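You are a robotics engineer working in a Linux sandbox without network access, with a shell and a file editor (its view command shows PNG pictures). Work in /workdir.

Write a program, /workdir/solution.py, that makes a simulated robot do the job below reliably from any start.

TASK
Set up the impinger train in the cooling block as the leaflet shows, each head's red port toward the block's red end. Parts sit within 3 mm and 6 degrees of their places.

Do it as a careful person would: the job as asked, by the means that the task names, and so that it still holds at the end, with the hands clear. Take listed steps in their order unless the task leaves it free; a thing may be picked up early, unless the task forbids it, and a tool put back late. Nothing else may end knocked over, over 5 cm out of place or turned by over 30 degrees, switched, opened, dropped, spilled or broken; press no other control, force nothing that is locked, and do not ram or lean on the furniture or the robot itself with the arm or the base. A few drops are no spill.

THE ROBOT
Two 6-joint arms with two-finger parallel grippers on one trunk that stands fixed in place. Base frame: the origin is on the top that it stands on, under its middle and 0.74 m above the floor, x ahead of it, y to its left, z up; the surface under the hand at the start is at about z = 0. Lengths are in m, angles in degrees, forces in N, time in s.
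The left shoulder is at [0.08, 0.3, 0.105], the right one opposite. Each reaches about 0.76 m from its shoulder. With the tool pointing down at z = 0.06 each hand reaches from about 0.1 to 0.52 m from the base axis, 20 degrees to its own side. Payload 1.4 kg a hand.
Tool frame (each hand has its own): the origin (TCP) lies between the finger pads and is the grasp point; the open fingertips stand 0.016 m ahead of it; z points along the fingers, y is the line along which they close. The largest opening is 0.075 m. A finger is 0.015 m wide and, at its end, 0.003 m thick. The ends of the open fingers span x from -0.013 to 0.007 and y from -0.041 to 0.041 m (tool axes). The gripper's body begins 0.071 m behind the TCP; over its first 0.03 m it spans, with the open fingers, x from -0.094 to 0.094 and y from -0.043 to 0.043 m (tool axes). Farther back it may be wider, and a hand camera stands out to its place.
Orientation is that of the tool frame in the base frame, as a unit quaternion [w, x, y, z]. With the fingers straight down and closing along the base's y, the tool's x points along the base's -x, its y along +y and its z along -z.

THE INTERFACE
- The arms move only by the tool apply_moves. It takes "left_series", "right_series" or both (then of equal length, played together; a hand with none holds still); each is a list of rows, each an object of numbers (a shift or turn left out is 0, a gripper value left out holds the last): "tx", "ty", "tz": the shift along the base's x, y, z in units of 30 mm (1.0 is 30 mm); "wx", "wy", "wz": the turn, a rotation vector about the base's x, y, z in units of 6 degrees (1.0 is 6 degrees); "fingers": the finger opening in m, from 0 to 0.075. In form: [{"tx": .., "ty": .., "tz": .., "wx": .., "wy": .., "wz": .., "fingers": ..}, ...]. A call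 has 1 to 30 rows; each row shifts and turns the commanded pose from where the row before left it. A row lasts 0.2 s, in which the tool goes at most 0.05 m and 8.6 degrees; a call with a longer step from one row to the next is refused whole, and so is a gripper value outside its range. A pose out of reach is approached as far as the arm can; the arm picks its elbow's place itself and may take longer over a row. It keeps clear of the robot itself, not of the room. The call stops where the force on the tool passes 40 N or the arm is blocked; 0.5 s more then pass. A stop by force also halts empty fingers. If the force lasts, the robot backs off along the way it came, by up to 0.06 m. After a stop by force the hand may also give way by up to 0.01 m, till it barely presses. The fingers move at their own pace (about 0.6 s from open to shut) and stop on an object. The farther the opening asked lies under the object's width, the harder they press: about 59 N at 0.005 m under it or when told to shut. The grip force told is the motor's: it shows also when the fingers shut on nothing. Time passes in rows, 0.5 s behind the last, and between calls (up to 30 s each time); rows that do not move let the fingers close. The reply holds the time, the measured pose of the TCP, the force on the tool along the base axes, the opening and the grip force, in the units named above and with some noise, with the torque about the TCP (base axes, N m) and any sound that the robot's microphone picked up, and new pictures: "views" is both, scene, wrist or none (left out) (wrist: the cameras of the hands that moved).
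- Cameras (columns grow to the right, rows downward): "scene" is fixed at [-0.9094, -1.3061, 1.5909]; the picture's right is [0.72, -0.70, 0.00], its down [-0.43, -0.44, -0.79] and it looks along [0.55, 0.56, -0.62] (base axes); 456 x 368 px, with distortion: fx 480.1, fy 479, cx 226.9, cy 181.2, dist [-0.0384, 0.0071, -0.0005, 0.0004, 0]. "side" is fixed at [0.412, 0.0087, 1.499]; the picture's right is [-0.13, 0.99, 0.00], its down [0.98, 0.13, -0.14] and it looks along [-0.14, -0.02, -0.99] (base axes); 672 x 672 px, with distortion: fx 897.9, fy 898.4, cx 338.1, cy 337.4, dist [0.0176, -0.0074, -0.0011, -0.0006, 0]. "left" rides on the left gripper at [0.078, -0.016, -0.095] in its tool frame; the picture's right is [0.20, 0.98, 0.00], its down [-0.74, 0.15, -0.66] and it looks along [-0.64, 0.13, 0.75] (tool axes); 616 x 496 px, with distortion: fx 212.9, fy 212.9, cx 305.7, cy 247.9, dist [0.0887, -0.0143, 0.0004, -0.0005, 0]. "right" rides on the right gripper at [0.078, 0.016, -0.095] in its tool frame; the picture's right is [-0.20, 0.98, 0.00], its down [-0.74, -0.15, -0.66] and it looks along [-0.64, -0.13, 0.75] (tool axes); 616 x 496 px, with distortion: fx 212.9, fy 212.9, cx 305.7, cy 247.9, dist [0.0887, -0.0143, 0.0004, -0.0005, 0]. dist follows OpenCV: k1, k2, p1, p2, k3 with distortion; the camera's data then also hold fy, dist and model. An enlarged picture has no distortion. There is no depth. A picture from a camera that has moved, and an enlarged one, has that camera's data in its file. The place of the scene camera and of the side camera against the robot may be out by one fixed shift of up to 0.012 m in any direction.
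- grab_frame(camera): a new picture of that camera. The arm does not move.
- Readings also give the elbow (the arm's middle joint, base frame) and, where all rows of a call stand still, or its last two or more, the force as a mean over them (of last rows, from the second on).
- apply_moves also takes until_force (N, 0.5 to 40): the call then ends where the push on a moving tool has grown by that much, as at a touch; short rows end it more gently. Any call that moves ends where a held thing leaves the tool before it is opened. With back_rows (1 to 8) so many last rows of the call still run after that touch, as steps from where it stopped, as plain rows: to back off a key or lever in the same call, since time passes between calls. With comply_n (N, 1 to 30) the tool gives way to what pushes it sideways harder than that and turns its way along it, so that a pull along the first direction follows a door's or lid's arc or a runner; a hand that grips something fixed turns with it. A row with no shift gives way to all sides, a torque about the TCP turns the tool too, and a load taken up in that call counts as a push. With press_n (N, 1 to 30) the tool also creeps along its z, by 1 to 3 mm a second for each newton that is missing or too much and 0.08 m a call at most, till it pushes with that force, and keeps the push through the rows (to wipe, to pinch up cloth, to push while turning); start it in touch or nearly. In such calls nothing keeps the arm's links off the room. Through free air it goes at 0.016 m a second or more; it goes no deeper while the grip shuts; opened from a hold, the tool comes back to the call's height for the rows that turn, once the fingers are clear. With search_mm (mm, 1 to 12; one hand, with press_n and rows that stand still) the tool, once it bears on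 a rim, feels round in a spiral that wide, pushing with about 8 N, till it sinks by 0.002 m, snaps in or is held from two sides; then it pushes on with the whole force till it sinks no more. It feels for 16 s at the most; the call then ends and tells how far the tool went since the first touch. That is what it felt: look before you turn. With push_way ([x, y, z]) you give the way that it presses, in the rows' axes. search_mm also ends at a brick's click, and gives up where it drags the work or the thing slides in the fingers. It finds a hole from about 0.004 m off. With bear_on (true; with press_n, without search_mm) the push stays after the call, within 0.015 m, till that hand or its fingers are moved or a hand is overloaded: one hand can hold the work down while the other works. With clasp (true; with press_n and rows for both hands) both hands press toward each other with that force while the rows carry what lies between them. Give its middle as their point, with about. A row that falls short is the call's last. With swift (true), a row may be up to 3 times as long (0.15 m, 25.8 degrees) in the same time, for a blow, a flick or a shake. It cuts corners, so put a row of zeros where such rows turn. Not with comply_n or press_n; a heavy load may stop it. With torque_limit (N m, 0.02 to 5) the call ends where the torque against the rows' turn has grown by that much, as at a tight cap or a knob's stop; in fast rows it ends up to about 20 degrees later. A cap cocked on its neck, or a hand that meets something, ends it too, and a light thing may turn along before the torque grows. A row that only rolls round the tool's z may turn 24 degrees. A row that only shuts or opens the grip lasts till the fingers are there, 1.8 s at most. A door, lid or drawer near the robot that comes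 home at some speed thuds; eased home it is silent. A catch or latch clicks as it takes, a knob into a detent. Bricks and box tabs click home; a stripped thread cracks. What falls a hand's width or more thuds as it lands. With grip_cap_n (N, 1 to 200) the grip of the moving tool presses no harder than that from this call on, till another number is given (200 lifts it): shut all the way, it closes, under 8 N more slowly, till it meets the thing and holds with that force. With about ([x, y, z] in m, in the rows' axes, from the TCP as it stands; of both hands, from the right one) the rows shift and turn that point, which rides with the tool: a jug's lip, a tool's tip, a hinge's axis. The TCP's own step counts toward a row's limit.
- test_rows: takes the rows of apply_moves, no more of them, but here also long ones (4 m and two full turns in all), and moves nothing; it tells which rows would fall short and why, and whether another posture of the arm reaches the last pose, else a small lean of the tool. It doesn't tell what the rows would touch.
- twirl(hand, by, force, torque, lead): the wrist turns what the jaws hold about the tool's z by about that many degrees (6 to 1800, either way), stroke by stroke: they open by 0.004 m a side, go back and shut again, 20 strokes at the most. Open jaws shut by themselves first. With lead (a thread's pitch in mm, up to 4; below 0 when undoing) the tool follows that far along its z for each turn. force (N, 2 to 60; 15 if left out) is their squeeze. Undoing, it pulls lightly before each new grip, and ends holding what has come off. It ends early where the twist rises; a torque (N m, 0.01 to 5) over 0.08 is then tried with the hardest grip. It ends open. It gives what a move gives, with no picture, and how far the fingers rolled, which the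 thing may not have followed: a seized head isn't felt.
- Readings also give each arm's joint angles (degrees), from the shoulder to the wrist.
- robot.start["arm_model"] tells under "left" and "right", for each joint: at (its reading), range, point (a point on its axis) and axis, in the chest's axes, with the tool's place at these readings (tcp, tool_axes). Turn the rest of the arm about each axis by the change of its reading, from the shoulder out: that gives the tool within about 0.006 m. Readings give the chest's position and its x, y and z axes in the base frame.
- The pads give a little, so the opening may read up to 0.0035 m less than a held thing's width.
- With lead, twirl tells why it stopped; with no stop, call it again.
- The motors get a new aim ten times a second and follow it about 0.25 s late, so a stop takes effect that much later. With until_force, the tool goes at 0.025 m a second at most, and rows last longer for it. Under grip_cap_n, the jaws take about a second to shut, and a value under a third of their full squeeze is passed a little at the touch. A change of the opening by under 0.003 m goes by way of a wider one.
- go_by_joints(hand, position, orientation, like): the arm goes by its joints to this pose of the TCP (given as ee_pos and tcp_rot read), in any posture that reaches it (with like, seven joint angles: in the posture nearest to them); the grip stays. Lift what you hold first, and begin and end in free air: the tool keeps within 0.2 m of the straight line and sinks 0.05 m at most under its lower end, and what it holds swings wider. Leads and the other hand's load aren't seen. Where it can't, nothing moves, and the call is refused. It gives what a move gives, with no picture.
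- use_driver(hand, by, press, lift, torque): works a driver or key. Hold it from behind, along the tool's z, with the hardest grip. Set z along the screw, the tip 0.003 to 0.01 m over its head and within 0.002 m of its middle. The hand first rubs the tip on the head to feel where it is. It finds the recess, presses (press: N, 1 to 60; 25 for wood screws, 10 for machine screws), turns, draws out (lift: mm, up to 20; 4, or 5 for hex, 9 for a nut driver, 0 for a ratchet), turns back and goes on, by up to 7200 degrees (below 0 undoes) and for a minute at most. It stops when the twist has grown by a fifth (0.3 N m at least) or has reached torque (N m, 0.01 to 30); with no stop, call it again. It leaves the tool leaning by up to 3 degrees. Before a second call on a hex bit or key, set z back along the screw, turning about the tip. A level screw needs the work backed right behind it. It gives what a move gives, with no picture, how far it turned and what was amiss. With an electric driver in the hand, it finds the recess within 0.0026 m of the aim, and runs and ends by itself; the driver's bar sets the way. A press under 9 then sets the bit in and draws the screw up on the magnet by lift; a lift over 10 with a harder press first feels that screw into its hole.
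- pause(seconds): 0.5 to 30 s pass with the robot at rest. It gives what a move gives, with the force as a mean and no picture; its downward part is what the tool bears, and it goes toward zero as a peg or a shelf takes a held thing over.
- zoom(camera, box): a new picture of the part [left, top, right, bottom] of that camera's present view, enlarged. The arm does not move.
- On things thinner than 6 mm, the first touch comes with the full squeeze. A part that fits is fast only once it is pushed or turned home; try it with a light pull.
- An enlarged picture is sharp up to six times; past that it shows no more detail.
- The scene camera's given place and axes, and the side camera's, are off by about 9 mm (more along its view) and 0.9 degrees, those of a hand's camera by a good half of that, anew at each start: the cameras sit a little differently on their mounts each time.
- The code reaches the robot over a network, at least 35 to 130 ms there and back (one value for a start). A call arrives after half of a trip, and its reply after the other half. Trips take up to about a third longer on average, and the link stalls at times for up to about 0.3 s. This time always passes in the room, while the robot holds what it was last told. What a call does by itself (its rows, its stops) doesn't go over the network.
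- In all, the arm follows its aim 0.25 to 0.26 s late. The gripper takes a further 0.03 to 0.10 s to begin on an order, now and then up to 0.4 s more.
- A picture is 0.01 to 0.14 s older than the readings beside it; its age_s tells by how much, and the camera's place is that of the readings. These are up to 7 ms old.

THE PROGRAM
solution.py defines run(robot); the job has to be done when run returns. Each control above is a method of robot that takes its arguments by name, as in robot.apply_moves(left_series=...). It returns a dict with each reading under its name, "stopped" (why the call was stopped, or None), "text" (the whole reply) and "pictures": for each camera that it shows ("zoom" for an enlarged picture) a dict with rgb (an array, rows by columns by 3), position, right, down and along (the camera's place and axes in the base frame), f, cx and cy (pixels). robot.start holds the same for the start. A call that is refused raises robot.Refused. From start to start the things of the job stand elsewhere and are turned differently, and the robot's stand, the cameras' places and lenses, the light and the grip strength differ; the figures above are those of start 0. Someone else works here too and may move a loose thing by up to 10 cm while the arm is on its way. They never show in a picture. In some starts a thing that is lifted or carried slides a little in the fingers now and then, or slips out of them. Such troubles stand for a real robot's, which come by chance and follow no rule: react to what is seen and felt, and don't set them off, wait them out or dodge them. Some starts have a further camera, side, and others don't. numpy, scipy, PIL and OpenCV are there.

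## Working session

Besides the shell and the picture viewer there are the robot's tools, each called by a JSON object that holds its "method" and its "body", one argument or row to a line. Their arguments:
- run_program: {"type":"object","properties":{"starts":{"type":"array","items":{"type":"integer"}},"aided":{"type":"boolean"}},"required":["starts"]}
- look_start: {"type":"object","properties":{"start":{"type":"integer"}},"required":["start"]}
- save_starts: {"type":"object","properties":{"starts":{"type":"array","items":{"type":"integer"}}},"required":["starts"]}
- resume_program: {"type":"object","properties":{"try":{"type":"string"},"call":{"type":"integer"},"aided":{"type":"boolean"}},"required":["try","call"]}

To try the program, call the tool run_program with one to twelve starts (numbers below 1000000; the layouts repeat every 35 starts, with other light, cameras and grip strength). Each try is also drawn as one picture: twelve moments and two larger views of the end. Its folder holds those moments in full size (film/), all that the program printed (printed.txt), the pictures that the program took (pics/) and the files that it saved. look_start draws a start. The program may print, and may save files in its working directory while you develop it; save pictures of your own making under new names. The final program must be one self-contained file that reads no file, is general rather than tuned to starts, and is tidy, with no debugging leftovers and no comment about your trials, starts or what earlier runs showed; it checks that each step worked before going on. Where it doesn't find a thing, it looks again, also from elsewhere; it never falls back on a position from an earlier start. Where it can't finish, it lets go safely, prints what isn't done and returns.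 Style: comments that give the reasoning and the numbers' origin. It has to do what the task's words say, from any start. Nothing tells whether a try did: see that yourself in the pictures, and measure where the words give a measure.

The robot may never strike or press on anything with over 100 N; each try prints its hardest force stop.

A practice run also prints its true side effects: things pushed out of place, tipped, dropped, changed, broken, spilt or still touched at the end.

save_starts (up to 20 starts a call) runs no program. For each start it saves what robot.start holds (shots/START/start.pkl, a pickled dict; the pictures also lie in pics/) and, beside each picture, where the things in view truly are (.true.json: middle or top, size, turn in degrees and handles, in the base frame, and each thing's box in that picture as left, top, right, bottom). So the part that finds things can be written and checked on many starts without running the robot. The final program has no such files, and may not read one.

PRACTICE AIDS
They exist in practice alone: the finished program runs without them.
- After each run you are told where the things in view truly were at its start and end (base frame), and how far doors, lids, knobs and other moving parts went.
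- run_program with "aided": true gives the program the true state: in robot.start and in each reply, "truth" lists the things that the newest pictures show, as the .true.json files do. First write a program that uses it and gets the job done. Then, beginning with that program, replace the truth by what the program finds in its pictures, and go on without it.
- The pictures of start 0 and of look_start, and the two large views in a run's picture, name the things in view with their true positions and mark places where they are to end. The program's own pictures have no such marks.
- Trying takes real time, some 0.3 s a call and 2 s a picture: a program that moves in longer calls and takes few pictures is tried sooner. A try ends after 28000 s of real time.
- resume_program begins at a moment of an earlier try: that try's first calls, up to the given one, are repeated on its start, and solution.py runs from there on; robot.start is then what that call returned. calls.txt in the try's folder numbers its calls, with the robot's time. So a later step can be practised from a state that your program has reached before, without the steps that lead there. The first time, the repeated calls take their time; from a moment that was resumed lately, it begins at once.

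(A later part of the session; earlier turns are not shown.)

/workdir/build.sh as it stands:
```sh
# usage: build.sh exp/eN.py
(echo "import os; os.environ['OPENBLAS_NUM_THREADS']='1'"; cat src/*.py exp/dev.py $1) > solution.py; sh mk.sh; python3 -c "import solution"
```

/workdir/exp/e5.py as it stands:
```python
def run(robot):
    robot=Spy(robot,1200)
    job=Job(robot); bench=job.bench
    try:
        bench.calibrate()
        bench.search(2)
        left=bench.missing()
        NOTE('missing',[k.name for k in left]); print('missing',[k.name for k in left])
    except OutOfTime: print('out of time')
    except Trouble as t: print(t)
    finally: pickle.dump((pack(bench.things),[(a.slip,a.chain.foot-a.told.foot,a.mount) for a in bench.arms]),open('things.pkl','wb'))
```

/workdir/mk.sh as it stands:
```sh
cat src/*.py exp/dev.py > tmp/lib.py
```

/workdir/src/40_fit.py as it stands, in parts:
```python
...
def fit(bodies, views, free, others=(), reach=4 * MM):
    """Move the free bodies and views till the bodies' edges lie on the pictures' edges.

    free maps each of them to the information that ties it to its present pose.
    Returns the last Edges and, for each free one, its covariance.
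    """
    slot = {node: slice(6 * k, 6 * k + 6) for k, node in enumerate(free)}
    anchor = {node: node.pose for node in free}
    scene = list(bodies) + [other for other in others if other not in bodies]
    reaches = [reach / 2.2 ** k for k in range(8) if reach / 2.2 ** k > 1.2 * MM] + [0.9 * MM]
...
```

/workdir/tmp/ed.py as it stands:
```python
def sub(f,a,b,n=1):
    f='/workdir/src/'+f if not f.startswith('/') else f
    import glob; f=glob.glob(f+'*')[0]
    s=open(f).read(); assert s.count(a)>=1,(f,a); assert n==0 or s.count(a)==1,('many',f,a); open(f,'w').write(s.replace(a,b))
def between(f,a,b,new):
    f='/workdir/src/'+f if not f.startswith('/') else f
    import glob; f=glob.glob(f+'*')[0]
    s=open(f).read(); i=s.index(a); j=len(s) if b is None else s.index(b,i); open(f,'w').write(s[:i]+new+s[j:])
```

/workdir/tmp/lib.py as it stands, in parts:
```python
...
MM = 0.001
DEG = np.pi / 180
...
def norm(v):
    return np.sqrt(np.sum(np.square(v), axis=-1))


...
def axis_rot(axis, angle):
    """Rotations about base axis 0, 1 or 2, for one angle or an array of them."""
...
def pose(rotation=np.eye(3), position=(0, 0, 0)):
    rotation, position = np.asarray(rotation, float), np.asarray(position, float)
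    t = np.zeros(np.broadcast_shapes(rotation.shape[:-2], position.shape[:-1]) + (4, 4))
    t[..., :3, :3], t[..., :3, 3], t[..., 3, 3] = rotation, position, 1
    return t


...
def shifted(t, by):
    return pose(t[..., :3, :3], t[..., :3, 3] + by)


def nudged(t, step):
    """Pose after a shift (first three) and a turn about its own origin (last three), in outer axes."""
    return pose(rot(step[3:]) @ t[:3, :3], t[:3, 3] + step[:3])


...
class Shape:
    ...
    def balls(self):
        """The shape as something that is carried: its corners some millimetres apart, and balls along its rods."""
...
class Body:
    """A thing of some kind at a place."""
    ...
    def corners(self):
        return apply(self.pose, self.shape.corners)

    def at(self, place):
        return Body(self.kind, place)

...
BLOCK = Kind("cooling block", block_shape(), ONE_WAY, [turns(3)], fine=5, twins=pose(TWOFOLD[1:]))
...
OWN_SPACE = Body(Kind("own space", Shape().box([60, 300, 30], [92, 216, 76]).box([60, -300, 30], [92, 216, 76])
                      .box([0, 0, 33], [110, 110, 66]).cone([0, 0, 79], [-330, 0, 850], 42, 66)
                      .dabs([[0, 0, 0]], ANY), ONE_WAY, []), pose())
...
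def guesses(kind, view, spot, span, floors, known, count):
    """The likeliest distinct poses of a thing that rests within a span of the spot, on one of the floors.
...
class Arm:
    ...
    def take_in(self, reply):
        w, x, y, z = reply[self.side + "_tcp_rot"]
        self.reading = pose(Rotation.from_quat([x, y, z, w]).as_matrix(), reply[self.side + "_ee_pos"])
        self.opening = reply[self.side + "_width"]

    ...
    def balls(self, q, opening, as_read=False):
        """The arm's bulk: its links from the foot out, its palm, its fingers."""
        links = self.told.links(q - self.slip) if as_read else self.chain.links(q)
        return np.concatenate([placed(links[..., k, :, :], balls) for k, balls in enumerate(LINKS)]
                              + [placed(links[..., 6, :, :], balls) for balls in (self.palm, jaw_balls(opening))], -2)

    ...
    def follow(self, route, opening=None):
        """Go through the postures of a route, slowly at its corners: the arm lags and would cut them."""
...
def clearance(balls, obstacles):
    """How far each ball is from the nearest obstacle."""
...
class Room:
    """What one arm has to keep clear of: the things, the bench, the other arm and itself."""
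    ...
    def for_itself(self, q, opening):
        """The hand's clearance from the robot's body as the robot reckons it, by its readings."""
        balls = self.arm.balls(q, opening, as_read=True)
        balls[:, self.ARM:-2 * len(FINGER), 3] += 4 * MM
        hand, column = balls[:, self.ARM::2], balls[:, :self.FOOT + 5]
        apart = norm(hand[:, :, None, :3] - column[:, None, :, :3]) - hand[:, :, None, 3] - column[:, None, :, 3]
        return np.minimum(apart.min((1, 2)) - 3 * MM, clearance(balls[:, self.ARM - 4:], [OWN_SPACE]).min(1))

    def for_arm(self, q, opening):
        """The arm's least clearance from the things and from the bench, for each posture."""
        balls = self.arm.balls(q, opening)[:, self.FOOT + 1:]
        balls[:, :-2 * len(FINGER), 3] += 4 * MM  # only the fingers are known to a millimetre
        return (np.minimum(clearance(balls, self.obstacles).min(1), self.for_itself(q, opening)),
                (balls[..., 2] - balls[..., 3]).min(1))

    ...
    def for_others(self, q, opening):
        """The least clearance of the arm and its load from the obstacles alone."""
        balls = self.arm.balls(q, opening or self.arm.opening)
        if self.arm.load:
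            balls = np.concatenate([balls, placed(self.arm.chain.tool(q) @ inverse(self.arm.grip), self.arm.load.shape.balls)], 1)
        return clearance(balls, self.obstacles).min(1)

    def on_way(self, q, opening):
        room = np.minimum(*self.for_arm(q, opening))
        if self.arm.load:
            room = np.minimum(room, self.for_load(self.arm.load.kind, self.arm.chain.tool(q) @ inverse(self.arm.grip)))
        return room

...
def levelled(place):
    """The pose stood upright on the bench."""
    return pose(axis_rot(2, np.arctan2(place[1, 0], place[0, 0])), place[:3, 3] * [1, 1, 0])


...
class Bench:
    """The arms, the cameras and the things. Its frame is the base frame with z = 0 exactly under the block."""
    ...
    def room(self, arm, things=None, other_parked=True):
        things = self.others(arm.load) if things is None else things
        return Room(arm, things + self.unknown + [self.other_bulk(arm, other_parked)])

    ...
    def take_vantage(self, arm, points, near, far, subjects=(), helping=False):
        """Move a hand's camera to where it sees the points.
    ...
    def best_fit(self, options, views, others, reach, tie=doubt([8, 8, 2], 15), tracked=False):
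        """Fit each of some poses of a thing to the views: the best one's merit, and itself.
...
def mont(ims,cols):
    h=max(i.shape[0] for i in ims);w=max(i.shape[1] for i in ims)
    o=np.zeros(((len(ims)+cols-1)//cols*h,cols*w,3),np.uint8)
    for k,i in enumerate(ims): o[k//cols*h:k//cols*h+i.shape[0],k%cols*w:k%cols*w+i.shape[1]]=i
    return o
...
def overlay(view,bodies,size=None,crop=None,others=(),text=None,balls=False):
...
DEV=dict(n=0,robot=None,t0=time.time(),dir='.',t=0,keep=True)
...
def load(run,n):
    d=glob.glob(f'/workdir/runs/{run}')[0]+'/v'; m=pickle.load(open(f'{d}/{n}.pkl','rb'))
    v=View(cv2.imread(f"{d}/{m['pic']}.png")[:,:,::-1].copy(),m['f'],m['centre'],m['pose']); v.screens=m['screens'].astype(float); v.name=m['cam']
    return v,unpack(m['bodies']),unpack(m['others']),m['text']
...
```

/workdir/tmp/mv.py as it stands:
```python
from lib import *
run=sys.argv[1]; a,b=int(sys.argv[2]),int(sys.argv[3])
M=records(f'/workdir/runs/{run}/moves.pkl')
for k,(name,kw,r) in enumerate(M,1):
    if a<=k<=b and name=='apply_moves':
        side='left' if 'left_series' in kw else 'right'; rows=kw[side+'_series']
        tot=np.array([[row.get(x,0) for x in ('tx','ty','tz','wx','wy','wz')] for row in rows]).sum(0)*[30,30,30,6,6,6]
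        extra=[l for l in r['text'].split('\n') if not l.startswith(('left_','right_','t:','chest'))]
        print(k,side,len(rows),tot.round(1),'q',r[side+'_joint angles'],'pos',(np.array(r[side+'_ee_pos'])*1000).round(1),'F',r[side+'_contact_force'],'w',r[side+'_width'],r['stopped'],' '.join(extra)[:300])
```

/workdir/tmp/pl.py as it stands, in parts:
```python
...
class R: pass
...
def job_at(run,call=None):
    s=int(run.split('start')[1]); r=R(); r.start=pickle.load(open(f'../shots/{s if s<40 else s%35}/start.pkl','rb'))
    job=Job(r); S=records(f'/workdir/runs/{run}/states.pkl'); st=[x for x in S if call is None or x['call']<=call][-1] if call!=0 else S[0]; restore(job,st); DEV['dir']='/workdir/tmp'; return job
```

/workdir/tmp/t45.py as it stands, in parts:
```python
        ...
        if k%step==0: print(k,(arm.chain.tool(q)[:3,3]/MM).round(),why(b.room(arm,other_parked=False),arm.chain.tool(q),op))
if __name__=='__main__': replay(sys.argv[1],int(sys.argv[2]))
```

{"method": "run_program", "body": {
  "starts": [19,20,21,22,23,24,25,27,28,29,32,33]
}}

```text
start 19: the program ran to its end; ended at 9 s after 6 calls; force stops 0; side effects: none; picture: runs/019_start19/film.png
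truly, at the start (base frame, m): impinger bottle middle [0.318, 0.081, 0.053], turned 102.0 degrees; impinger bottle middle [0.393, 0.208, 0.053], turned 126.0 degrees; impinger bottle middle [0.22, 0.094, 0.053], turned 110.0 degrees; impinger bottle middle [0.455, -0.179, 0.053], turned -170.0 degrees; impinger head middle [0.334, -0.481, 0.018], turned 11.0 degrees; impinger head middle [0.54, -0.505, 0.024], turned -112.0 degrees; impinger head middle [0.563, -0.398, 0.018], turned -123.0 degrees; impinger head middle [0.411, -0.131, 0.058], turned 177.0 degrees; bridge tube middle [0.299, -0.051, 0.024], turned -105.0 degrees; bridge tube middle [0.167, -0.229, 0.024], turned -84.0 degrees; bridge tube middle [0.46, -0.057, 0.024], turned 95.0 degrees; inlet nozzle middle [0.287, -0.371, 0.021], turned 34.0 degrees; outlet nipple middle [0.417, 0.025, 0.021], turned 123.0 degrees; display board middle [0.367, 0.425, 0.007], turned -90.0 degrees; head stand middle [0.431, -0.454, 0.048], turned -7.0 degrees; battery cell middle [0.283, 0.435, 0.016], turned 90.0 degrees
truly, at the end (base frame, m): impinger bottle middle [0.318, 0.081, 0.053], turned 102.0 degrees; impinger bottle middle [0.393, 0.208, 0.053], turned 126.0 degrees; impinger bottle middle [0.22, 0.094, 0.053], turned 110.0 degrees; impinger bottle middle [0.455, -0.179, 0.053], turned -170.0 degrees; impinger head middle [0.334, -0.481, 0.018], turned 11.0 degrees; impinger head middle [0.54, -0.505, 0.024], turned -112.0 degrees; impinger head middle [0.563, -0.398, 0.018], turned -123.0 degrees; impinger head middle [0.411, -0.131, 0.058], turned 177.0 degrees; bridge tube middle [0.299, -0.051, 0.024], turned -105.0 degrees; bridge tube middle [0.167, -0.229, 0.024], turned -84.0 degrees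; bridge tube middle [0.46, -0.057, 0.024], turned 95.0 degrees; inlet nozzle middle [0.287, -0.371, 0.021], turned 34.0 degrees; outlet nipple middle [0.417, 0.025, 0.021], turned 123.0 degrees; battery cell middle [0.247, 0.435, 0.016], turned -90.0 degrees; battery cell middle [0.283, 0.435, 0.016], turned 90.0 degrees; cell block middle [0.265, 0.435, 0.011], turned -90.0 degrees
the left arm could not be calibrated

start 20: the program ran to its end; ended at 9 s after 6 calls; force stops 0; side effects: none; picture: runs/019_start20/film.png
truly, at the start (base frame, m): impinger bottle middle [0.384, 0.184, 0.053], turned 131.0 degrees; impinger bottle middle [0.237, -0.274, 0.053], turned 13.0 degrees; impinger bottle middle [0.16, 0.049, 0.053], turned -58.0 degrees; impinger bottle middle [0.413, 0.298, 0.053], turned -156.0 degrees; impinger head middle [0.314, -0.061, 0.012], turned 34.0 degrees; impinger head middle [0.38, -0.441, 0.018], turned 151.0 degrees; impinger head middle [0.396, -0.304, 0.018], turned -99.0 degrees; impinger head middle [0.461, 0.005, 0.018], turned -154.0 degrees; bridge tube middle [0.083, -0.171, 0.024], turned -22.0 degrees; bridge tube middle [0.175, 0.127, 0.024], turned 102.0 degrees; bridge tube middle [0.336, 0.051, 0.024], turned -79.0 degrees; inlet nozzle middle [0.442, -0.185, 0.021], turned -115.0 degrees; outlet nipple middle [0.325, -0.033, 0.008], turned 123.0 degrees; head stand middle [0.354, -0.359, 0.048], turned -1.0 degrees; display board middle [0.367, 0.525, 0.007], turned -90.0 degrees; battery cell middle [0.283, 0.535, 0.016], turned 90.0 degrees
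truly, at the end (base frame, m): impinger bottle middle [0.384, 0.184, 0.053], turned 131.0 degrees; impinger bottle middle [0.237, -0.274, 0.053], turned 13.0 degrees; impinger bottle middle [0.16, 0.049, 0.053], turned -58.0 degrees; impinger bottle middle [0.413, 0.298, 0.053], turned -156.0 degrees; impinger head middle [0.314, -0.061, 0.012], turned 34.0 degrees; impinger head middle [0.38, -0.441, 0.018], turned 151.0 degrees; impinger head middle [0.396, -0.304, 0.018], turned -99.0 degrees; impinger head middle [0.461, 0.005, 0.018], turned -154.0 degrees; bridge tube middle [0.083, -0.171, 0.024], turned -22.0 degrees; bridge tube middle [0.175, 0.127, 0.024], turned 102.0 degrees; bridge tube middle [0.336, 0.051, 0.024], turned -79.0 degrees; inlet nozzle middle [0.442, -0.185, 0.021], turned -115.0 degrees; outlet nipple middle [0.325, -0.033, 0.008], turned 123.0 degrees; battery cell middle [0.247, 0.535, 0.016], turned -90.0 degrees; battery cell middle [0.283, 0.535, 0.016], turned 90.0 degrees; cell block middle [0.265, 0.535, 0.011], turned -90.0 degrees
the left arm could not be calibrated

start 21: the program ran to its end; ended at 10 s after 6 calls; force stops 0; side effects: none; picture: runs/019_start21/film.png
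truly, at the start (base frame, m): impinger bottle middle [0.441, 0.392, 0.053], turned 14.0 degrees; impinger bottle middle [0.232, 0.228, 0.053], turned 45.0 degrees; impinger bottle middle [0.063, 0.088, 0.053], turned -166.0 degrees; impinger bottle middle [0.453, 0.18, 0.053], turned -48.0 degrees; impinger head middle [0.189, -0.098, 0.018], turned -168.0 degrees; impinger head middle [0.359, -0.181, 0.018], turned 82.0 degrees; impinger head middle [0.503, -0.262, 0.018], turned 95.0 degrees; impinger head middle [0.188, -0.342, 0.018], turned -1.0 degrees; bridge tube middle [0.263, 0.311, 0.024], turned 166.0 degrees; bridge tube middle [0.462, 0.088, 0.024], turned 156.0 degrees; bridge tube middle [0.327, 0.244, 0.024], turned -104.0 degrees; inlet nozzle middle [0.289, -0.197, 0.021], turned 148.0 degrees; outlet nipple middle [0.215, -0.017, 0.008], turned 86.0 degrees; head stand middle [0.346, -0.305, 0.048], turned -4.0 degrees; display board middle [0.367, 0.575, 0.007], turned -90.0 degrees; battery cell middle [0.283, 0.585, 0.016], turned 90.0 degrees
truly, at the end (base frame, m): impinger bottle middle [0.441, 0.392, 0.053], turned 14.0 degrees; impinger bottle middle [0.232, 0.228, 0.053], turned 45.0 degrees; impinger bottle middle [0.063, 0.088, 0.053], turned -166.0 degrees; impinger bottle middle [0.453, 0.18, 0.053], turned -48.0 degrees; impinger head middle [0.189, -0.098, 0.018], turned -168.0 degrees; impinger head middle [0.359, -0.181, 0.018], turned 82.0 degrees; impinger head middle [0.503, -0.262, 0.018], turned 95.0 degrees; impinger head middle [0.188, -0.342, 0.018], turned -1.0 degrees; bridge tube middle [0.263, 0.311, 0.024], turned 166.0 degrees; bridge tube middle [0.462, 0.088, 0.024], turned 156.0 degrees; bridge tube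 middle [0.327, 0.244, 0.024], turned -104.0 degrees; inlet nozzle middle [0.289, -0.197, 0.021], turned 148.0 degrees; outlet nipple middle [0.215, -0.017, 0.008], turned 86.0 degrees; battery cell middle [0.247, 0.585, 0.016], turned -90.0 degrees; battery cell middle [0.283, 0.585, 0.016], turned 90.0 degrees; cell block middle [0.265, 0.585, 0.011], turned -90.0 degrees
the left arm could not be calibrated

start 22: the program ran to its end; ended at 13 s after 14 calls; force stops 0; side effects: none; picture: runs/019_start22/film.png
truly, at the start (base frame, m): impinger bottle middle [0.402, 0.019, 0.053], turned 98.0 degrees; impinger bottle middle [0.473, -0.019, 0.053], turned 171.0 degrees; impinger bottle middle [0.483, 0.113, 0.053], turned 66.0 degrees; impinger bottle middle [0.437, -0.221, 0.053], turned -34.0 degrees; impinger head middle [0.367, -0.543, 0.018], turned -157.0 degrees; impinger head middle [0.48, -0.329, 0.018], turned 180.0 degrees; impinger head middle [0.462, -0.402, 0.018], turned -169.0 degrees; impinger head middle [0.179, -0.4, 0.018], turned 141.0 degrees; bridge tube middle [0.399, -0.039, 0.031], turned -134.0 degrees; bridge tube middle [0.118, -0.067, 0.024], turned 86.0 degrees; bridge tube middle [0.146, 0.085, 0.024], turned -143.0 degrees; inlet nozzle middle [0.492, -0.188, 0.021], turned 51.0 degrees; outlet nipple middle [0.199, -0.107, 0.021], turned -137.0 degrees; display board middle [0.367, 0.425, 0.007], turned -90.0 degrees; head stand middle [0.334, -0.455, 0.048], turned -2.0 degrees; battery cell middle [0.283, 0.435, 0.016], turned 90.0 degrees
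truly, at the end (base frame, m): impinger bottle middle [0.402, 0.019, 0.053], turned 98.0 degrees; impinger bottle middle [0.473, -0.019, 0.053], turned 171.0 degrees; impinger bottle middle [0.483, 0.113, 0.053], turned 66.0 degrees; impinger bottle middle [0.437, -0.221, 0.053], turned -34.0 degrees; impinger head middle [0.367, -0.543, 0.018], turned -157.0 degrees; impinger head middle [0.48, -0.329, 0.018], turned 180.0 degrees; impinger head middle [0.462, -0.402, 0.018], turned -169.0 degrees; impinger head middle [0.179, -0.4, 0.018], turned 141.0 degrees; bridge tube middle [0.399, -0.039, 0.031], turned -134.0 degrees; bridge tube middle [0.118, -0.067, 0.024], turned 86.0 degrees; bridge tube middle [0.146, 0.085, 0.024], turned -143.0 degrees; inlet nozzle middle [0.492, -0.188, 0.021], turned 51.0 degrees; outlet nipple middle [0.199, -0.107, 0.021], turned -137.0 degrees; battery cell middle [0.247, 0.435, 0.016], turned -90.0 degrees; head stand middle [0.334, -0.455, 0.048], turned -2.0 degrees; battery cell middle [0.283, 0.435, 0.016], turned 90.0 degrees
the cooling block is not to be seen

start 23: the program ran to its end; ended at 9 s after 6 calls; force stops 0; side effects: none; picture: runs/019_start23/film.png
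truly, at the start (base frame, m): impinger bottle middle [0.377, 0.215, 0.053], turned 58.0 degrees; impinger bottle middle [0.148, 0.137, 0.053], turned 111.0 degrees; impinger bottle middle [0.418, 0.151, 0.053], turned -95.0 degrees; impinger bottle middle [0.347, 0.102, 0.053], turned 5.0 degrees; impinger head middle [0.323, -0.287, 0.018], turned -123.0 degrees; impinger head middle [0.175, -0.197, 0.031], turned -112.0 degrees; impinger head middle [0.285, -0.474, 0.018], turned -98.0 degrees; impinger head middle [0.441, -0.112, 0.018], turned -18.0 degrees; bridge tube middle [0.291, 0.297, 0.024], turned 160.0 degrees; bridge tube middle [0.5, -0.319, 0.024], turned -172.0 degrees; bridge tube middle [0.328, -0.05, 0.024], turned 109.0 degrees; inlet nozzle middle [0.288, 0.116, 0.021], turned 87.0 degrees; outlet nipple middle [0.224, 0.126, 0.021], turned -160.0 degrees; head stand middle [0.335, -0.38, 0.048], turned 0.0 degrees; display board middle [0.367, 0.475, 0.007], turned -90.0 degrees; battery cell middle [0.283, 0.485, 0.016], turned 90.0 degrees
truly, at the end (base frame, m): impinger bottle middle [0.377, 0.215, 0.053], turned 58.0 degrees; impinger bottle middle [0.148, 0.137, 0.053], turned 111.0 degrees; impinger bottle middle [0.418, 0.151, 0.053], turned -95.0 degrees; impinger bottle middle [0.347, 0.102, 0.053], turned 5.0 degrees; impinger head middle [0.323, -0.287, 0.018], turned -123.0 degrees; impinger head middle [0.175, -0.197, 0.031], turned -112.0 degrees; impinger head middle [0.285, -0.474, 0.018], turned -98.0 degrees; impinger head middle [0.441, -0.112, 0.018], turned -18.0 degrees; bridge tube middle [0.291, 0.297, 0.024], turned 160.0 degrees; bridge tube middle [0.5, -0.319, 0.024], turned -172.0 degrees; bridge tube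 middle [0.328, -0.05, 0.024], turned 109.0 degrees; inlet nozzle middle [0.288, 0.116, 0.021], turned 87.0 degrees; outlet nipple middle [0.224, 0.126, 0.021], turned -160.0 degrees; battery cell middle [0.247, 0.485, 0.016], turned -90.0 degrees; battery cell middle [0.283, 0.485, 0.016], turned 90.0 degrees; cell block middle [0.265, 0.485, 0.011], turned -90.0 degrees
the left arm could not be calibrated

start 24: the program ran to its end; ended at 9 s after 6 calls; force stops 0; side effects: none; picture: runs/019_start24/film.png
truly, at the start (base frame, m): impinger bottle middle [0.404, 0.263, 0.053], turned -5.0 degrees; impinger bottle middle [0.112, 0.158, 0.053], turned -97.0 degrees; impinger bottle middle [0.131, 0.39, 0.053], turned 50.0 degrees; impinger bottle middle [0.414, 0.325, 0.053], turned 117.0 degrees; impinger head middle [0.522, -0.208, 0.018], turned 86.0 degrees; impinger head middle [0.154, 0.035, 0.018], turned -43.0 degrees; impinger head middle [0.464, 0.118, 0.013], turned -91.0 degrees; impinger head middle [0.341, -0.257, 0.024], turned -158.0 degrees; bridge tube middle [0.459, -0.077, 0.024], turned -113.0 degrees; bridge tube middle [0.297, 0.236, 0.024], turned 102.0 degrees; bridge tube middle [0.313, 0.024, 0.024], turned -164.0 degrees; inlet nozzle middle [0.301, -0.111, 0.021], turned -76.0 degrees; outlet nipple middle [0.342, 0.509, 0.021], turned -117.0 degrees; head stand middle [0.359, -0.205, 0.048], turned 12.0 degrees; leaflet middle [0.579, 0.2, 0.133], turned -96.0 degrees; fittings block middle [0.25, 0.09, 0.01], turned -90.0 degrees
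truly, at the end (base frame, m): impinger bottle middle [0.404, 0.263, 0.053], turned -5.0 degrees; impinger bottle middle [0.112, 0.158, 0.053], turned -97.0 degrees; impinger bottle middle [0.131, 0.39, 0.053], turned 50.0 degrees; impinger bottle middle [0.414, 0.325, 0.053], turned 117.0 degrees; impinger head middle [0.522, -0.208, 0.018], turned 86.0 degrees; impinger head middle [0.154, 0.035, 0.018], turned -43.0 degrees; impinger head middle [0.464, 0.118, 0.013], turned -91.0 degrees; impinger head middle [0.341, -0.257, 0.024], turned -158.0 degrees; bridge tube middle [0.459, -0.077, 0.024], turned -113.0 degrees; bridge tube middle [0.297, 0.236, 0.024], turned 102.0 degrees; bridge tube middle [0.313, 0.024, 0.024], turned -164.0 degrees; inlet nozzle middle [0.301, -0.111, 0.021], turned -76.0 degrees; outlet nipple middle [0.342, 0.509, 0.021], turned -117.0 degrees; battery cell middle [0.247, 0.685, 0.016], turned -90.0 degrees; battery cell middle [0.283, 0.685, 0.016], turned 90.0 degrees; cell block middle [0.265, 0.685, 0.011], turned -90.0 degrees
the left arm could not be calibrated

start 25: the program ran to its end; ended at 10 s after 7 calls; force stops 0; side effects: none; picture: runs/019_start25/film.png
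truly, at the start (base frame, m): impinger bottle middle [0.322, 0.265, 0.053], turned -100.0 degrees; impinger bottle middle [0.322, 0.331, 0.053], turned -90.0 degrees; impinger bottle middle [0.228, 0.259, 0.053], turned 126.0 degrees; impinger bottle middle [0.468, -0.021, 0.053], turned -166.0 degrees; impinger head middle [0.473, -0.111, 0.011], turned -105.0 degrees; impinger head middle [0.487, -0.13, 0.012], turned 138.0 degrees; impinger head middle [0.447, -0.384, 0.018], turned -5.0 degrees; impinger head middle [0.066, -0.101, 0.018], turned -108.0 degrees; bridge tube middle [0.113, -0.057, 0.024], turned -173.0 degrees; bridge tube middle [0.44, 0.091, 0.024], turned -52.0 degrees; bridge tube middle [0.169, -0.122, 0.024], turned -159.0 degrees; inlet nozzle middle [0.171, 0.056, 0.021], turned -103.0 degrees; outlet nipple middle [0.113, 0.131, 0.021], turned -74.0 degrees; head stand middle [0.376, -0.301, 0.048], turned -3.0 degrees; display board middle [0.367, 0.575, 0.007], turned -90.0 degrees; cell block middle [0.265, 0.585, 0.011], turned -90.0 degrees
truly, at the end (base frame, m): impinger bottle middle [0.322, 0.265, 0.053], turned -100.0 degrees; impinger bottle middle [0.322, 0.331, 0.053], turned -90.0 degrees; impinger bottle middle [0.228, 0.259, 0.053], turned 126.0 degrees; impinger bottle middle [0.468, -0.021, 0.053], turned -166.0 degrees; impinger head middle [0.473, -0.111, 0.011], turned -105.0 degrees; impinger head middle [0.487, -0.13, 0.012], turned 138.0 degrees; impinger head middle [0.447, -0.384, 0.018], turned -5.0 degrees; impinger head middle [0.066, -0.101, 0.018], turned -108.0 degrees; bridge tube middle [0.113, -0.057, 0.024], turned -173.0 degrees; bridge tube middle [0.44, 0.091, 0.024], turned -52.0 degrees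; bridge tube middle [0.169, -0.122, 0.024], turned -159.0 degrees; inlet nozzle middle [0.171, 0.056, 0.021], turned -103.0 degrees; outlet nipple middle [0.113, 0.131, 0.021], turned -74.0 degrees; cell block middle [0.265, 0.585, 0.011], turned -90.0 degrees; display board middle [0.367, 0.575, 0.007], turned -90.0 degrees; air pump middle [0.445, 0.625, 0.022], turned 0.0 degrees
the left arm could not be calibrated

start 27: the program ran to its end; ended at 9 s after 6 calls; force stops 0; side effects: none; picture: runs/019_start27/film.png
truly, at the start (base frame, m): impinger bottle middle [0.42, 0.357, 0.053], turned -173.0 degrees; impinger bottle middle [0.165, 0.114, 0.053], turned 175.0 degrees; impinger bottle middle [0.289, 0.377, 0.053], turned 29.0 degrees; impinger bottle middle [0.315, 0.062, 0.053], turned -132.0 degrees; impinger head middle [0.474, -0.1, 0.018], turned -62.0 degrees; impinger head middle [0.466, 0.049, 0.013], turned 144.0 degrees; impinger head middle [0.159, -0.079, 0.018], turned -100.0 degrees; impinger head middle [0.324, -0.104, 0.018], turned -47.0 degrees; bridge tube middle [0.3, -0.053, 0.024], turned -162.0 degrees; bridge tube middle [0.314, 0.256, 0.006], turned -152.0 degrees; bridge tube middle [0.482, 0.084, 0.006], turned 134.0 degrees; inlet nozzle middle [0.455, 0.125, 0.021], turned -39.0 degrees; outlet nipple middle [0.463, 0.314, 0.021], turned -177.0 degrees; head stand middle [0.335, -0.18, 0.048], turned 0.0 degrees; fittings block middle [0.25, 0.09, 0.01], turned -90.0 degrees; leaflet middle [0.624, 0.13, 0.133], turned -90.0 degrees
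truly, at the end (base frame, m): impinger bottle middle [0.42, 0.357, 0.053], turned -173.0 degrees; impinger bottle middle [0.165, 0.114, 0.053], turned 175.0 degrees; impinger bottle middle [0.289, 0.377, 0.053], turned 29.0 degrees; impinger bottle middle [0.315, 0.062, 0.053], turned -132.0 degrees; impinger head middle [0.474, -0.1, 0.018], turned -62.0 degrees; impinger head middle [0.466, 0.049, 0.013], turned 144.0 degrees; impinger head middle [0.159, -0.079, 0.018], turned -100.0 degrees; impinger head middle [0.324, -0.104, 0.018], turned -47.0 degrees; bridge tube middle [0.3, -0.053, 0.024], turned -162.0 degrees; bridge tube middle [0.314, 0.256, 0.006], turned -152.0 degrees; bridge tube middle [0.482, 0.084, 0.006], turned 134.0 degrees; inlet nozzle middle [0.455, 0.125, 0.021], turned -39.0 degrees; outlet nipple middle [0.463, 0.314, 0.021], turned -177.0 degrees; battery cell middle [0.283, 0.685, 0.016], turned 90.0 degrees; cell block middle [0.265, 0.685, 0.011], turned -90.0 degrees; display board middle [0.367, 0.675, 0.007], turned -90.0 degrees
the left arm could not be calibrated

start 28: the program ran to its end; ended at 9 s after 6 calls; force stops 0; side effects: none; picture: runs/019_start28/film.png
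truly, at the start (base frame, m): impinger bottle middle [0.235, 0.395, 0.053], turned -25.0 degrees; impinger bottle middle [0.221, 0.228, 0.053], turned 156.0 degrees; impinger bottle middle [0.468, 0.309, 0.053], turned -82.0 degrees; impinger bottle middle [0.526, 0.319, 0.053], turned -159.0 degrees; impinger head middle [0.345, -0.399, 0.012], turned -150.0 degrees; impinger head middle [0.537, -0.006, 0.045], turned 120.0 degrees; impinger head middle [0.485, -0.075, 0.018], turned -60.0 degrees; impinger head middle [0.475, 0.022, 0.031], turned -59.0 degrees; bridge tube middle [0.134, -0.174, 0.024], turned -171.0 degrees; bridge tube middle [0.145, 0.028, 0.024], turned 35.0 degrees; bridge tube middle [0.467, -0.228, 0.024], turned 127.0 degrees; inlet nozzle middle [0.301, -0.004, 0.021], turned 97.0 degrees; outlet nipple middle [0.324, 0.218, 0.021], turned -170.0 degrees; head stand middle [0.404, -0.321, 0.048], turned -6.0 degrees; display board middle [0.367, 0.575, 0.007], turned -90.0 degrees; battery cell middle [0.283, 0.585, 0.016], turned 90.0 degrees
truly, at the end (base frame, m): impinger bottle middle [0.235, 0.395, 0.053], turned -25.0 degrees; impinger bottle middle [0.221, 0.228, 0.053], turned 156.0 degrees; impinger bottle middle [0.468, 0.309, 0.053], turned -82.0 degrees; impinger bottle middle [0.526, 0.319, 0.053], turned -159.0 degrees; impinger head middle [0.345, -0.399, 0.012], turned -150.0 degrees; impinger head middle [0.537, -0.006, 0.045], turned 120.0 degrees; impinger head middle [0.485, -0.075, 0.018], turned -60.0 degrees; impinger head middle [0.475, 0.022, 0.031], turned -59.0 degrees; bridge tube middle [0.134, -0.174, 0.024], turned -171.0 degrees; bridge tube middle [0.145, 0.028, 0.024], turned 35.0 degrees;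 bridge tube middle [0.467, -0.228, 0.024], turned 127.0 degrees; inlet nozzle middle [0.301, -0.004, 0.021], turned 97.0 degrees; outlet nipple middle [0.324, 0.218, 0.021], turned -170.0 degrees; battery cell middle [0.247, 0.585, 0.016], turned -90.0 degrees; battery cell middle [0.283, 0.585, 0.016], turned 90.0 degrees; cell block middle [0.265, 0.585, 0.011], turned -90.0 degrees
the left arm could not be calibrated

start 29: the program ran to its end; ended at 9 s after 6 calls; force stops 0; side effects: none; picture: runs/019_start29/film.png
truly, at the start (base frame, m): impinger bottle middle [0.301, 0.378, 0.053], turned 17.0 degrees; impinger bottle middle [0.46, 0.196, 0.053], turned -70.0 degrees; impinger bottle middle [0.422, 0.339, 0.053], turned 134.0 degrees; impinger bottle middle [0.453, 0.048, 0.053], turned 15.0 degrees; impinger head middle [0.233, -0.272, 0.018], turned -71.0 degrees; impinger head middle [0.161, -0.215, 0.018], turned -147.0 degrees; impinger head middle [0.512, -0.166, 0.018], turned -30.0 degrees; impinger head middle [0.472, -0.041, 0.018], turned -43.0 degrees; bridge tube middle [0.273, -0.116, 0.024], turned 166.0 degrees; bridge tube middle [0.187, -0.028, 0.024], turned -83.0 degrees; bridge tube middle [0.315, -0.051, 0.024], turned -90.0 degrees; inlet nozzle middle [0.453, -0.286, 0.021], turned 61.0 degrees; outlet nipple middle [0.177, 0.135, 0.021], turned 107.0 degrees; head stand middle [0.32, -0.198, 0.048], turned 2.0 degrees; fittings block middle [0.25, 0.09, 0.01], turned -90.0 degrees; leaflet middle [0.624, 0.13, 0.133], turned -90.0 degrees
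truly, at the end (base frame, m): impinger bottle middle [0.301, 0.378, 0.053], turned 17.0 degrees; impinger bottle middle [0.46, 0.196, 0.053], turned -70.0 degrees; impinger bottle middle [0.422, 0.339, 0.053], turned 134.0 degrees; impinger bottle middle [0.453, 0.048, 0.053], turned 15.0 degrees; impinger head middle [0.233, -0.272, 0.018], turned -71.0 degrees; impinger head middle [0.161, -0.215, 0.018], turned -147.0 degrees; impinger head middle [0.512, -0.166, 0.018], turned -30.0 degrees; impinger head middle [0.472, -0.041, 0.018], turned -43.0 degrees; bridge tube middle [0.273, -0.116, 0.024], turned 166.0 degrees; bridge tube middle [0.187, -0.028, 0.024], turned -83.0 degrees; bridge tube middle [0.315, -0.051, 0.024], turned -90.0 degrees; inlet nozzle middle [0.453, -0.286, 0.021], turned 61.0 degrees; outlet nipple middle [0.177, 0.135, 0.021], turned 107.0 degrees; battery cell middle [0.247, 0.685, 0.016], turned -90.0 degrees; battery cell middle [0.283, 0.685, 0.016], turned 90.0 degrees; cell block middle [0.265, 0.685, 0.011], turned -90.0 degrees
the left arm could not be calibrated

start 32: the program ran to its end; ended at 9 s after 6 calls; force stops 0; side effects: none; picture: runs/019_start32/film.png
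truly, at the start (base frame, m): impinger bottle middle [0.178, 0.087, 0.053], turned -111.0 degrees; impinger bottle middle [0.299, 0.061, 0.053], turned -178.0 degrees; impinger bottle middle [0.101, 0.015, 0.053], turned -155.0 degrees; impinger bottle middle [0.477, 0.163, 0.053], turned 48.0 degrees; impinger head middle [0.387, -0.523, 0.018], turned 47.0 degrees; impinger head middle [0.469, -0.443, 0.018], turned 104.0 degrees; impinger head middle [0.427, -0.191, 0.018], turned 167.0 degrees; impinger head middle [0.534, -0.619, 0.018], turned 22.0 degrees; bridge tube middle [0.467, -0.128, 0.024], turned 130.0 degrees; bridge tube middle [0.241, -0.179, 0.027], turned -140.0 degrees; bridge tube middle [0.159, -0.303, 0.024], turned 48.0 degrees; inlet nozzle middle [0.487, -0.25, 0.021], turned 143.0 degrees; outlet nipple middle [0.349, 0.058, 0.021], turned -77.0 degrees; display board middle [0.367, 0.375, 0.007], turned -90.0 degrees; air pump middle [0.445, 0.425, 0.022], turned 0.0 degrees; battery cell middle [0.283, 0.385, 0.016], turned 90.0 degrees
truly, at the end (base frame, m): impinger bottle middle [0.178, 0.087, 0.053], turned -111.0 degrees; impinger bottle middle [0.299, 0.061, 0.053], turned -178.0 degrees; impinger bottle middle [0.101, 0.015, 0.053], turned -155.0 degrees; impinger bottle middle [0.477, 0.163, 0.053], turned 48.0 degrees; impinger head middle [0.387, -0.523, 0.018], turned 47.0 degrees; impinger head middle [0.469, -0.443, 0.018], turned 104.0 degrees; impinger head middle [0.427, -0.191, 0.018], turned 167.0 degrees; impinger head middle [0.534, -0.619, 0.018], turned 22.0 degrees; bridge tube middle [0.467, -0.128, 0.024], turned 130.0 degrees; bridge tube middle [0.241, -0.179, 0.027], turned -140.0 degrees; bridge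 tube middle [0.159, -0.303, 0.024], turned 48.0 degrees; inlet nozzle middle [0.487, -0.25, 0.021], turned 143.0 degrees; outlet nipple middle [0.349, 0.058, 0.021], turned -77.0 degrees; battery cell middle [0.247, 0.385, 0.016], turned -90.0 degrees; cell block middle [0.265, 0.385, 0.011], turned -90.0 degrees; battery cell middle [0.283, 0.385, 0.016], turned 90.0 degrees
the left arm could not be calibrated

start 33: the program ran to its end; ended at 9 s after 6 calls; force stops 0; side effects: none; picture: runs/019_start33/film.png
truly, at the start (base frame, m): impinger bottle middle [0.152, -0.095, 0.053], turned -135.0 degrees; impinger bottle middle [0.273, 0.062, 0.053], turned -35.0 degrees; impinger bottle middle [0.423, 0.068, 0.053], turned -52.0 degrees; impinger bottle middle [0.443, -0.243, 0.053], turned 159.0 degrees; impinger head middle [0.468, -0.054, 0.024], turned -86.0 degrees; impinger head middle [0.153, -0.398, 0.018], turned 139.0 degrees; impinger head middle [0.323, -0.291, 0.033], turned -108.0 degrees; impinger head middle [0.327, -0.279, 0.031], turned -10.0 degrees; bridge tube middle [0.32, -0.191, 0.024], turned -117.0 degrees; bridge tube middle [0.079, -0.066, 0.024], turned 38.0 degrees; bridge tube middle [0.311, -0.013, 0.024], turned 84.0 degrees; inlet nozzle middle [0.514, -0.498, 0.021], turned -133.0 degrees; outlet nipple middle [0.298, -0.056, 0.008], turned -99.0 degrees; display board middle [0.367, 0.425, 0.007], turned -90.0 degrees; head stand middle [0.305, -0.461, 0.048], turned -3.0 degrees; battery cell middle [0.283, 0.435, 0.016], turned 90.0 degrees
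truly, at the end (base frame, m): impinger bottle middle [0.152, -0.095, 0.053], turned -135.0 degrees; impinger bottle middle [0.273, 0.062, 0.053], turned -35.0 degrees; impinger bottle middle [0.423, 0.068, 0.053], turned -52.0 degrees; impinger bottle middle [0.443, -0.243, 0.053], turned 159.0 degrees; impinger head middle [0.468, -0.054, 0.024], turned -86.0 degrees; impinger head middle [0.153, -0.398, 0.018], turned 139.0 degrees; impinger head middle [0.323, -0.291, 0.033], turned -108.0 degrees; impinger head middle [0.327, -0.279, 0.031], turned -10.0 degrees; bridge tube middle [0.32, -0.191, 0.024], turned -117.0 degrees; bridge tube middle [0.079, -0.066, 0.024], turned 38.0 degrees; bridge tube middle [0.311, -0.013, 0.024], turned 84.0 degrees; inlet nozzle middle [0.514, -0.498, 0.021], turned -133.0 degrees; outlet nipple middle [0.298, -0.056, 0.008], turned -99.0 degrees; head stand middle [0.305, -0.461, 0.048], turned -3.0 degrees; battery cell middle [0.247, 0.435, 0.016], turned -90.0 degrees; battery cell middle [0.283, 0.435, 0.016], turned 90.0 degrees
the left arm could not be calibrated
```

```bash
cd /workdir/tmp; cat > t51.py <<'E'
from pl import *
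r=R(); r.start=pickle.load(open('../shots/19/start.pkl','rb')); b=Bench(r); arm=b.arms[0]; room=b.room(arm)
q=np.array([arm.parked,arm.q]); print(room.for_itself(q,.075),room.for_arm(q,.075))
print(clearance(arm.balls(q,.075),[OWN_SPACE])[0]/MM, Room.ARM, OWN_SPACE.shape.low,OWN_SPACE.shape.high)
E
python3 t51.py
```

```text
[0.03 0.03] (array([ 0.03, -0.07]), array([0.15, 0.09]))
[-83. -53. -13.  25.  25.  25.  25.  25.  25.  25.  25.  25.  25.  25.  25.  25.  25.  25.  25.  25.  25.  25.  25.  25.  25.  25.  25.  25.  25.  25.  25.  25.  25.
  25.  25.  25.  25.  25.  25.  25.  25.  25.  25.  25.  25.  25.  25.  25.  25.  25.  25.  25.  25.  25.  25.  25.  25.  25.  25.  25.  25.  25.  25.  25.  25.  25.
  25.  25.  25.  25.  25.  25.  25.  25.  25.  25.  25.  25.  25.  25.  25.  25.  25.  25.  25.  25.  25.  25.  25.  25.  25.  25.  25.  25.  25.  25.  25.  25.  25.
  25.  25.  25.  25.  25.  25.  25.  25.  25.  25.  25.  25.  25.  25.  25.  25.  25.  25.  25.  25.  25.  25.  25.  25.  25.  25.  25.  25.  25.  25.  25.  25.  25.
  25.  25.  25.  25.  25.  25.  25.  25.  25.  25.  25.  25.  25.  25.  25.  25.  25.  25.  25.  25.  25.  25.  25.  25.  25.  25.  25.  25.  25.  25.  25.  25.  25.
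  25.] 17 [-0.39 -0.41 -0.01] [0.11 0.41 0.88]
```

```bash
cd /workdir/tmp; cat ../runs/019_start19/note.txt; python3 mv.py 019_start19 1 6 | cut -c1-400
```

```text
   9   13   2 c5 block side 0.91 1.00 #1
   9   15   2 c6 mount left 0.92 [ 7.17  4.24 -6.71  0.07  0.2   0.28]
1 left 4 [-30.    0.3  60.   -0.1 -11.5   0. ] q [0.5, 8.6, 0.0, 84.5, 76.5, 89.7, 0.3] pos [367.4 296.3 168.8] F [0.9, -1.1, 0.3] w 0.0749 None left joints allow a turn about the tool's z of: [120.0, -120.0]
2 left 12 [-216.7  252.9   83.5    9.1  -12.6   70.3] q [-69.7, -9.5, 0.0, 84.8, 77.6, 90.0, 0.1] pos [153.2 551.9 252.1] F [0.9, 1.2, 1.1] w 0.0749 None left joints allow a turn about the tool's z of: [120.0, -120.0]
3 right 4 [-30.   -0.3  60.    0.1 -11.5   0. ] q [0.2, 10.1, 0.0, 79.7, 80.5, 89.7, 0.1] pos [ 368.1 -297.9  181.4] F [2.6, 0.3, 0.7] w 0.0749 None right joints allow a turn about the tool's z of: [120.0, -120.0]
4 right 12 [-217.4 -251.3   70.9   -9.5  -13.1  -70.3] q [-70.0, -10.4, 0.0, 85.6, 77.6, 89.9, -0.2] pos [ 150.3 -548.9  251.1] F [0.5, 1.8, -1.7] w 0.0749 None right joints allow a turn about the tool's z of: [120.0, -120.0]
```

```bash
cd /workdir/tmp; cat > fake.py <<'E'
from pl import *
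class Fake:
    """kinematic stand-in: rows are integrated, pictures are blank"""
    class Refused(Exception): pass
    def __init__(s,start):
        s.start=pickle.load(open(f'../shots/{start}/start.pkl','rb')); s.now={k:v for k,v in s.start.items() if k!='pictures'}; s.n=0
    def apply_moves(s,**kw):
        s.n+=1
        for side in('left','right'):
            for r in kw.get(side+'_series',()):
                w,x,y,z=s.now[side+'_tcp_rot']; T=pose(Rotation.from_quat([x,y,z,w]).as_matrix(),s.now[side+'_ee_pos'])
                st=np.array([r[k] for k in('tx','ty','tz','wx','wy','wz')])*np.repeat([.03,6*DEG],3); assert norm(st[:3])<.05 and norm(st[3:])<8.6*DEG
                T=nudged(T,st); x,y,z,w=Rotation.from_matrix(T[:3,:3]).as_quat(); s.now[side+'_tcp_rot']=[w,x,y,z]; s.now[side+'_ee_pos']=T[:3,3]; s.now[side+'_width']=r.get('fingers',s.now[side+'_width'])
        return {**s.now,'stopped':None}
if __name__=='__main__':
    DEV['dir']='/workdir/tmp'; r=Fake(19); b=Bench(r)
    for arm in b.arms: arm.follow([arm.parked],.075)
    b.block=Body(BLOCK,pose(axis_rot(2,-np.pi/2),[.375,-.1,0])); b.things.append(b.block); arm=b.arms[0]
    print([b.take_vantage(arm,b.block.corners[1:8:2],.2,.36,[b.block]) for _ in range(4)])
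    room=b.room(arm); q=np.array([arm.parked,arm.parked*[0,1,1,1,1,1]]); print(room.on_way(q,.075),[Room(arm,[o]).for_others(q,.075) for o in room.obstacles])
E
python3 fake.py; grep -n "def for_load" -A16 ../src/55*
```

```text
[False, False, False, False]
[0.03 0.03] [array([0.03, 0.03]), array([-0.03, -0.03]), array([0.03, 0.03]), array([0.03, 0.03]), array([-0.14, -0.14]), array([0.03, 0.03]), array([0.03, 0.03])]
68:    def for_load(self, kind, poses):
69-        balls = placed(poses, kind.shape.balls)
70-        return np.minimum(clearance(balls, self.obstacles), balls[..., 2] - balls[..., 3]).min(-1)
71-
72-    def for_others(self, q, opening):
73-        """The least clearance of the arm and its load from the obstacles alone."""
74-        balls = self.arm.balls(q, opening or self.arm.opening)
75-        if self.arm.load:
76-            balls = np.concatenate([balls, placed(self.arm.chain.tool(q) @ inverse(self.arm.grip), self.arm.load.shape.balls)], 1)
77-        return clearance(balls, self.obstacles).min(1)
78-
79-    def on_way(self, q, opening):
80-        room = np.minimum(*self.for_arm(q, opening))
81-        if self.arm.load:
82-            room = np.minimum(room, self.for_load(self.arm.load.kind, self.arm.chain.tool(q) @ inverse(self.arm.grip)))
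83-        return room
84-
```

```bash
cd /workdir/tmp; python3 - <<'E'
from ed import *
sub('55_','balls = self.arm.balls(q, opening or self.arm.opening)\n','balls = self.arm.balls(q, opening or self.arm.opening)[:, self.FOOT + 1:]\n')
E
cd ..; sh build.sh exp/e5.py; cd tmp; python3 fake.py; cat > t52.py <<'E'
from pl import *
job=job_at('017_start12',0); b=job.bench
v,B,O,t=load('017_start12',97); B=B[0]; print(B.pose[:3,3]/MM)
L=[]
for dx in range(-15,16,5):
  for dy in range(-15,16,5):
    m,s=b.best_fit([B.at(shifted(levelled(B.pose),[dx*MM,dy*MM,0]))],[v],O,5*MM); L.append((m,dx,dy,s))
L.sort(key=lambda x:-x[0])
for m,dx,dy,s in L[:10]: print('%.2f'%m,dx,dy,s.pose[:3,3]/MM,s.pose[:3,2])
G=guesses(B.kind,v,B.middle,.08,[0],O,4)
cv2.imwrite('o.png',mont([overlay(v,[x],500,[B]) for x in [L[0][3]]+G[:2]],3))
for g in G: print(g.pose[:3,3]/MM,g.pose[:3,2])
E
python3 t52.py
```

```text
[True, True, True, True]
[0.03 0.03] [array([0.03, 0.03]), array([0.03, 0.03]), array([0.03, 0.03]), array([0.03, 0.03]), array([0.03, 0.03]), array([0.03, 0.03]), array([0.03, 0.03])]
[257.55 164.23  -4.51]
0.95 0 0 [256.35 163.34   3.23] [ 0.   -0.02  1.  ]
0.73 5 5 [256.7  164.36   2.69] [ 0.   -0.02  1.  ]
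0.67 -10 -5 [253.46 161.55  -5.54] [-0.   -0.02  1.  ]
0.66 -5 -10 [254.95 162.51  -5.96] [-0.01 -0.02  1.  ]
0.63 10 0 [263.32 166.2    1.24] [-0.03 -0.03  1.  ]
0.63 0 5 [258.16 165.02   1.32] [ 0.01 -0.01  1.  ]
0.59 -10 -10 [245.28 156.13  -0.51] [-0.   -0.02  1.  ]
0.57 15 5 [268.13 168.72  -0.87] [-0.03 -0.03  1.  ]
0.57 5 10 [262.89 169.58  -0.88] [-0.   -0.02  1.  ]
0.47 10 10 [264.01 166.32   0.34] [-0.03  0.    1.  ]
[260.27 165.15   0.  ] [0. 0. 1.]
[247.73 155.79  16.1 ] [0.87 0.5  0.  ]
[338.48 202.59  16.1 ] [-0.9  -0.44  0.  ]
[246.78 156.66  16.1 ] [0.79 0.62 0.  ]
```

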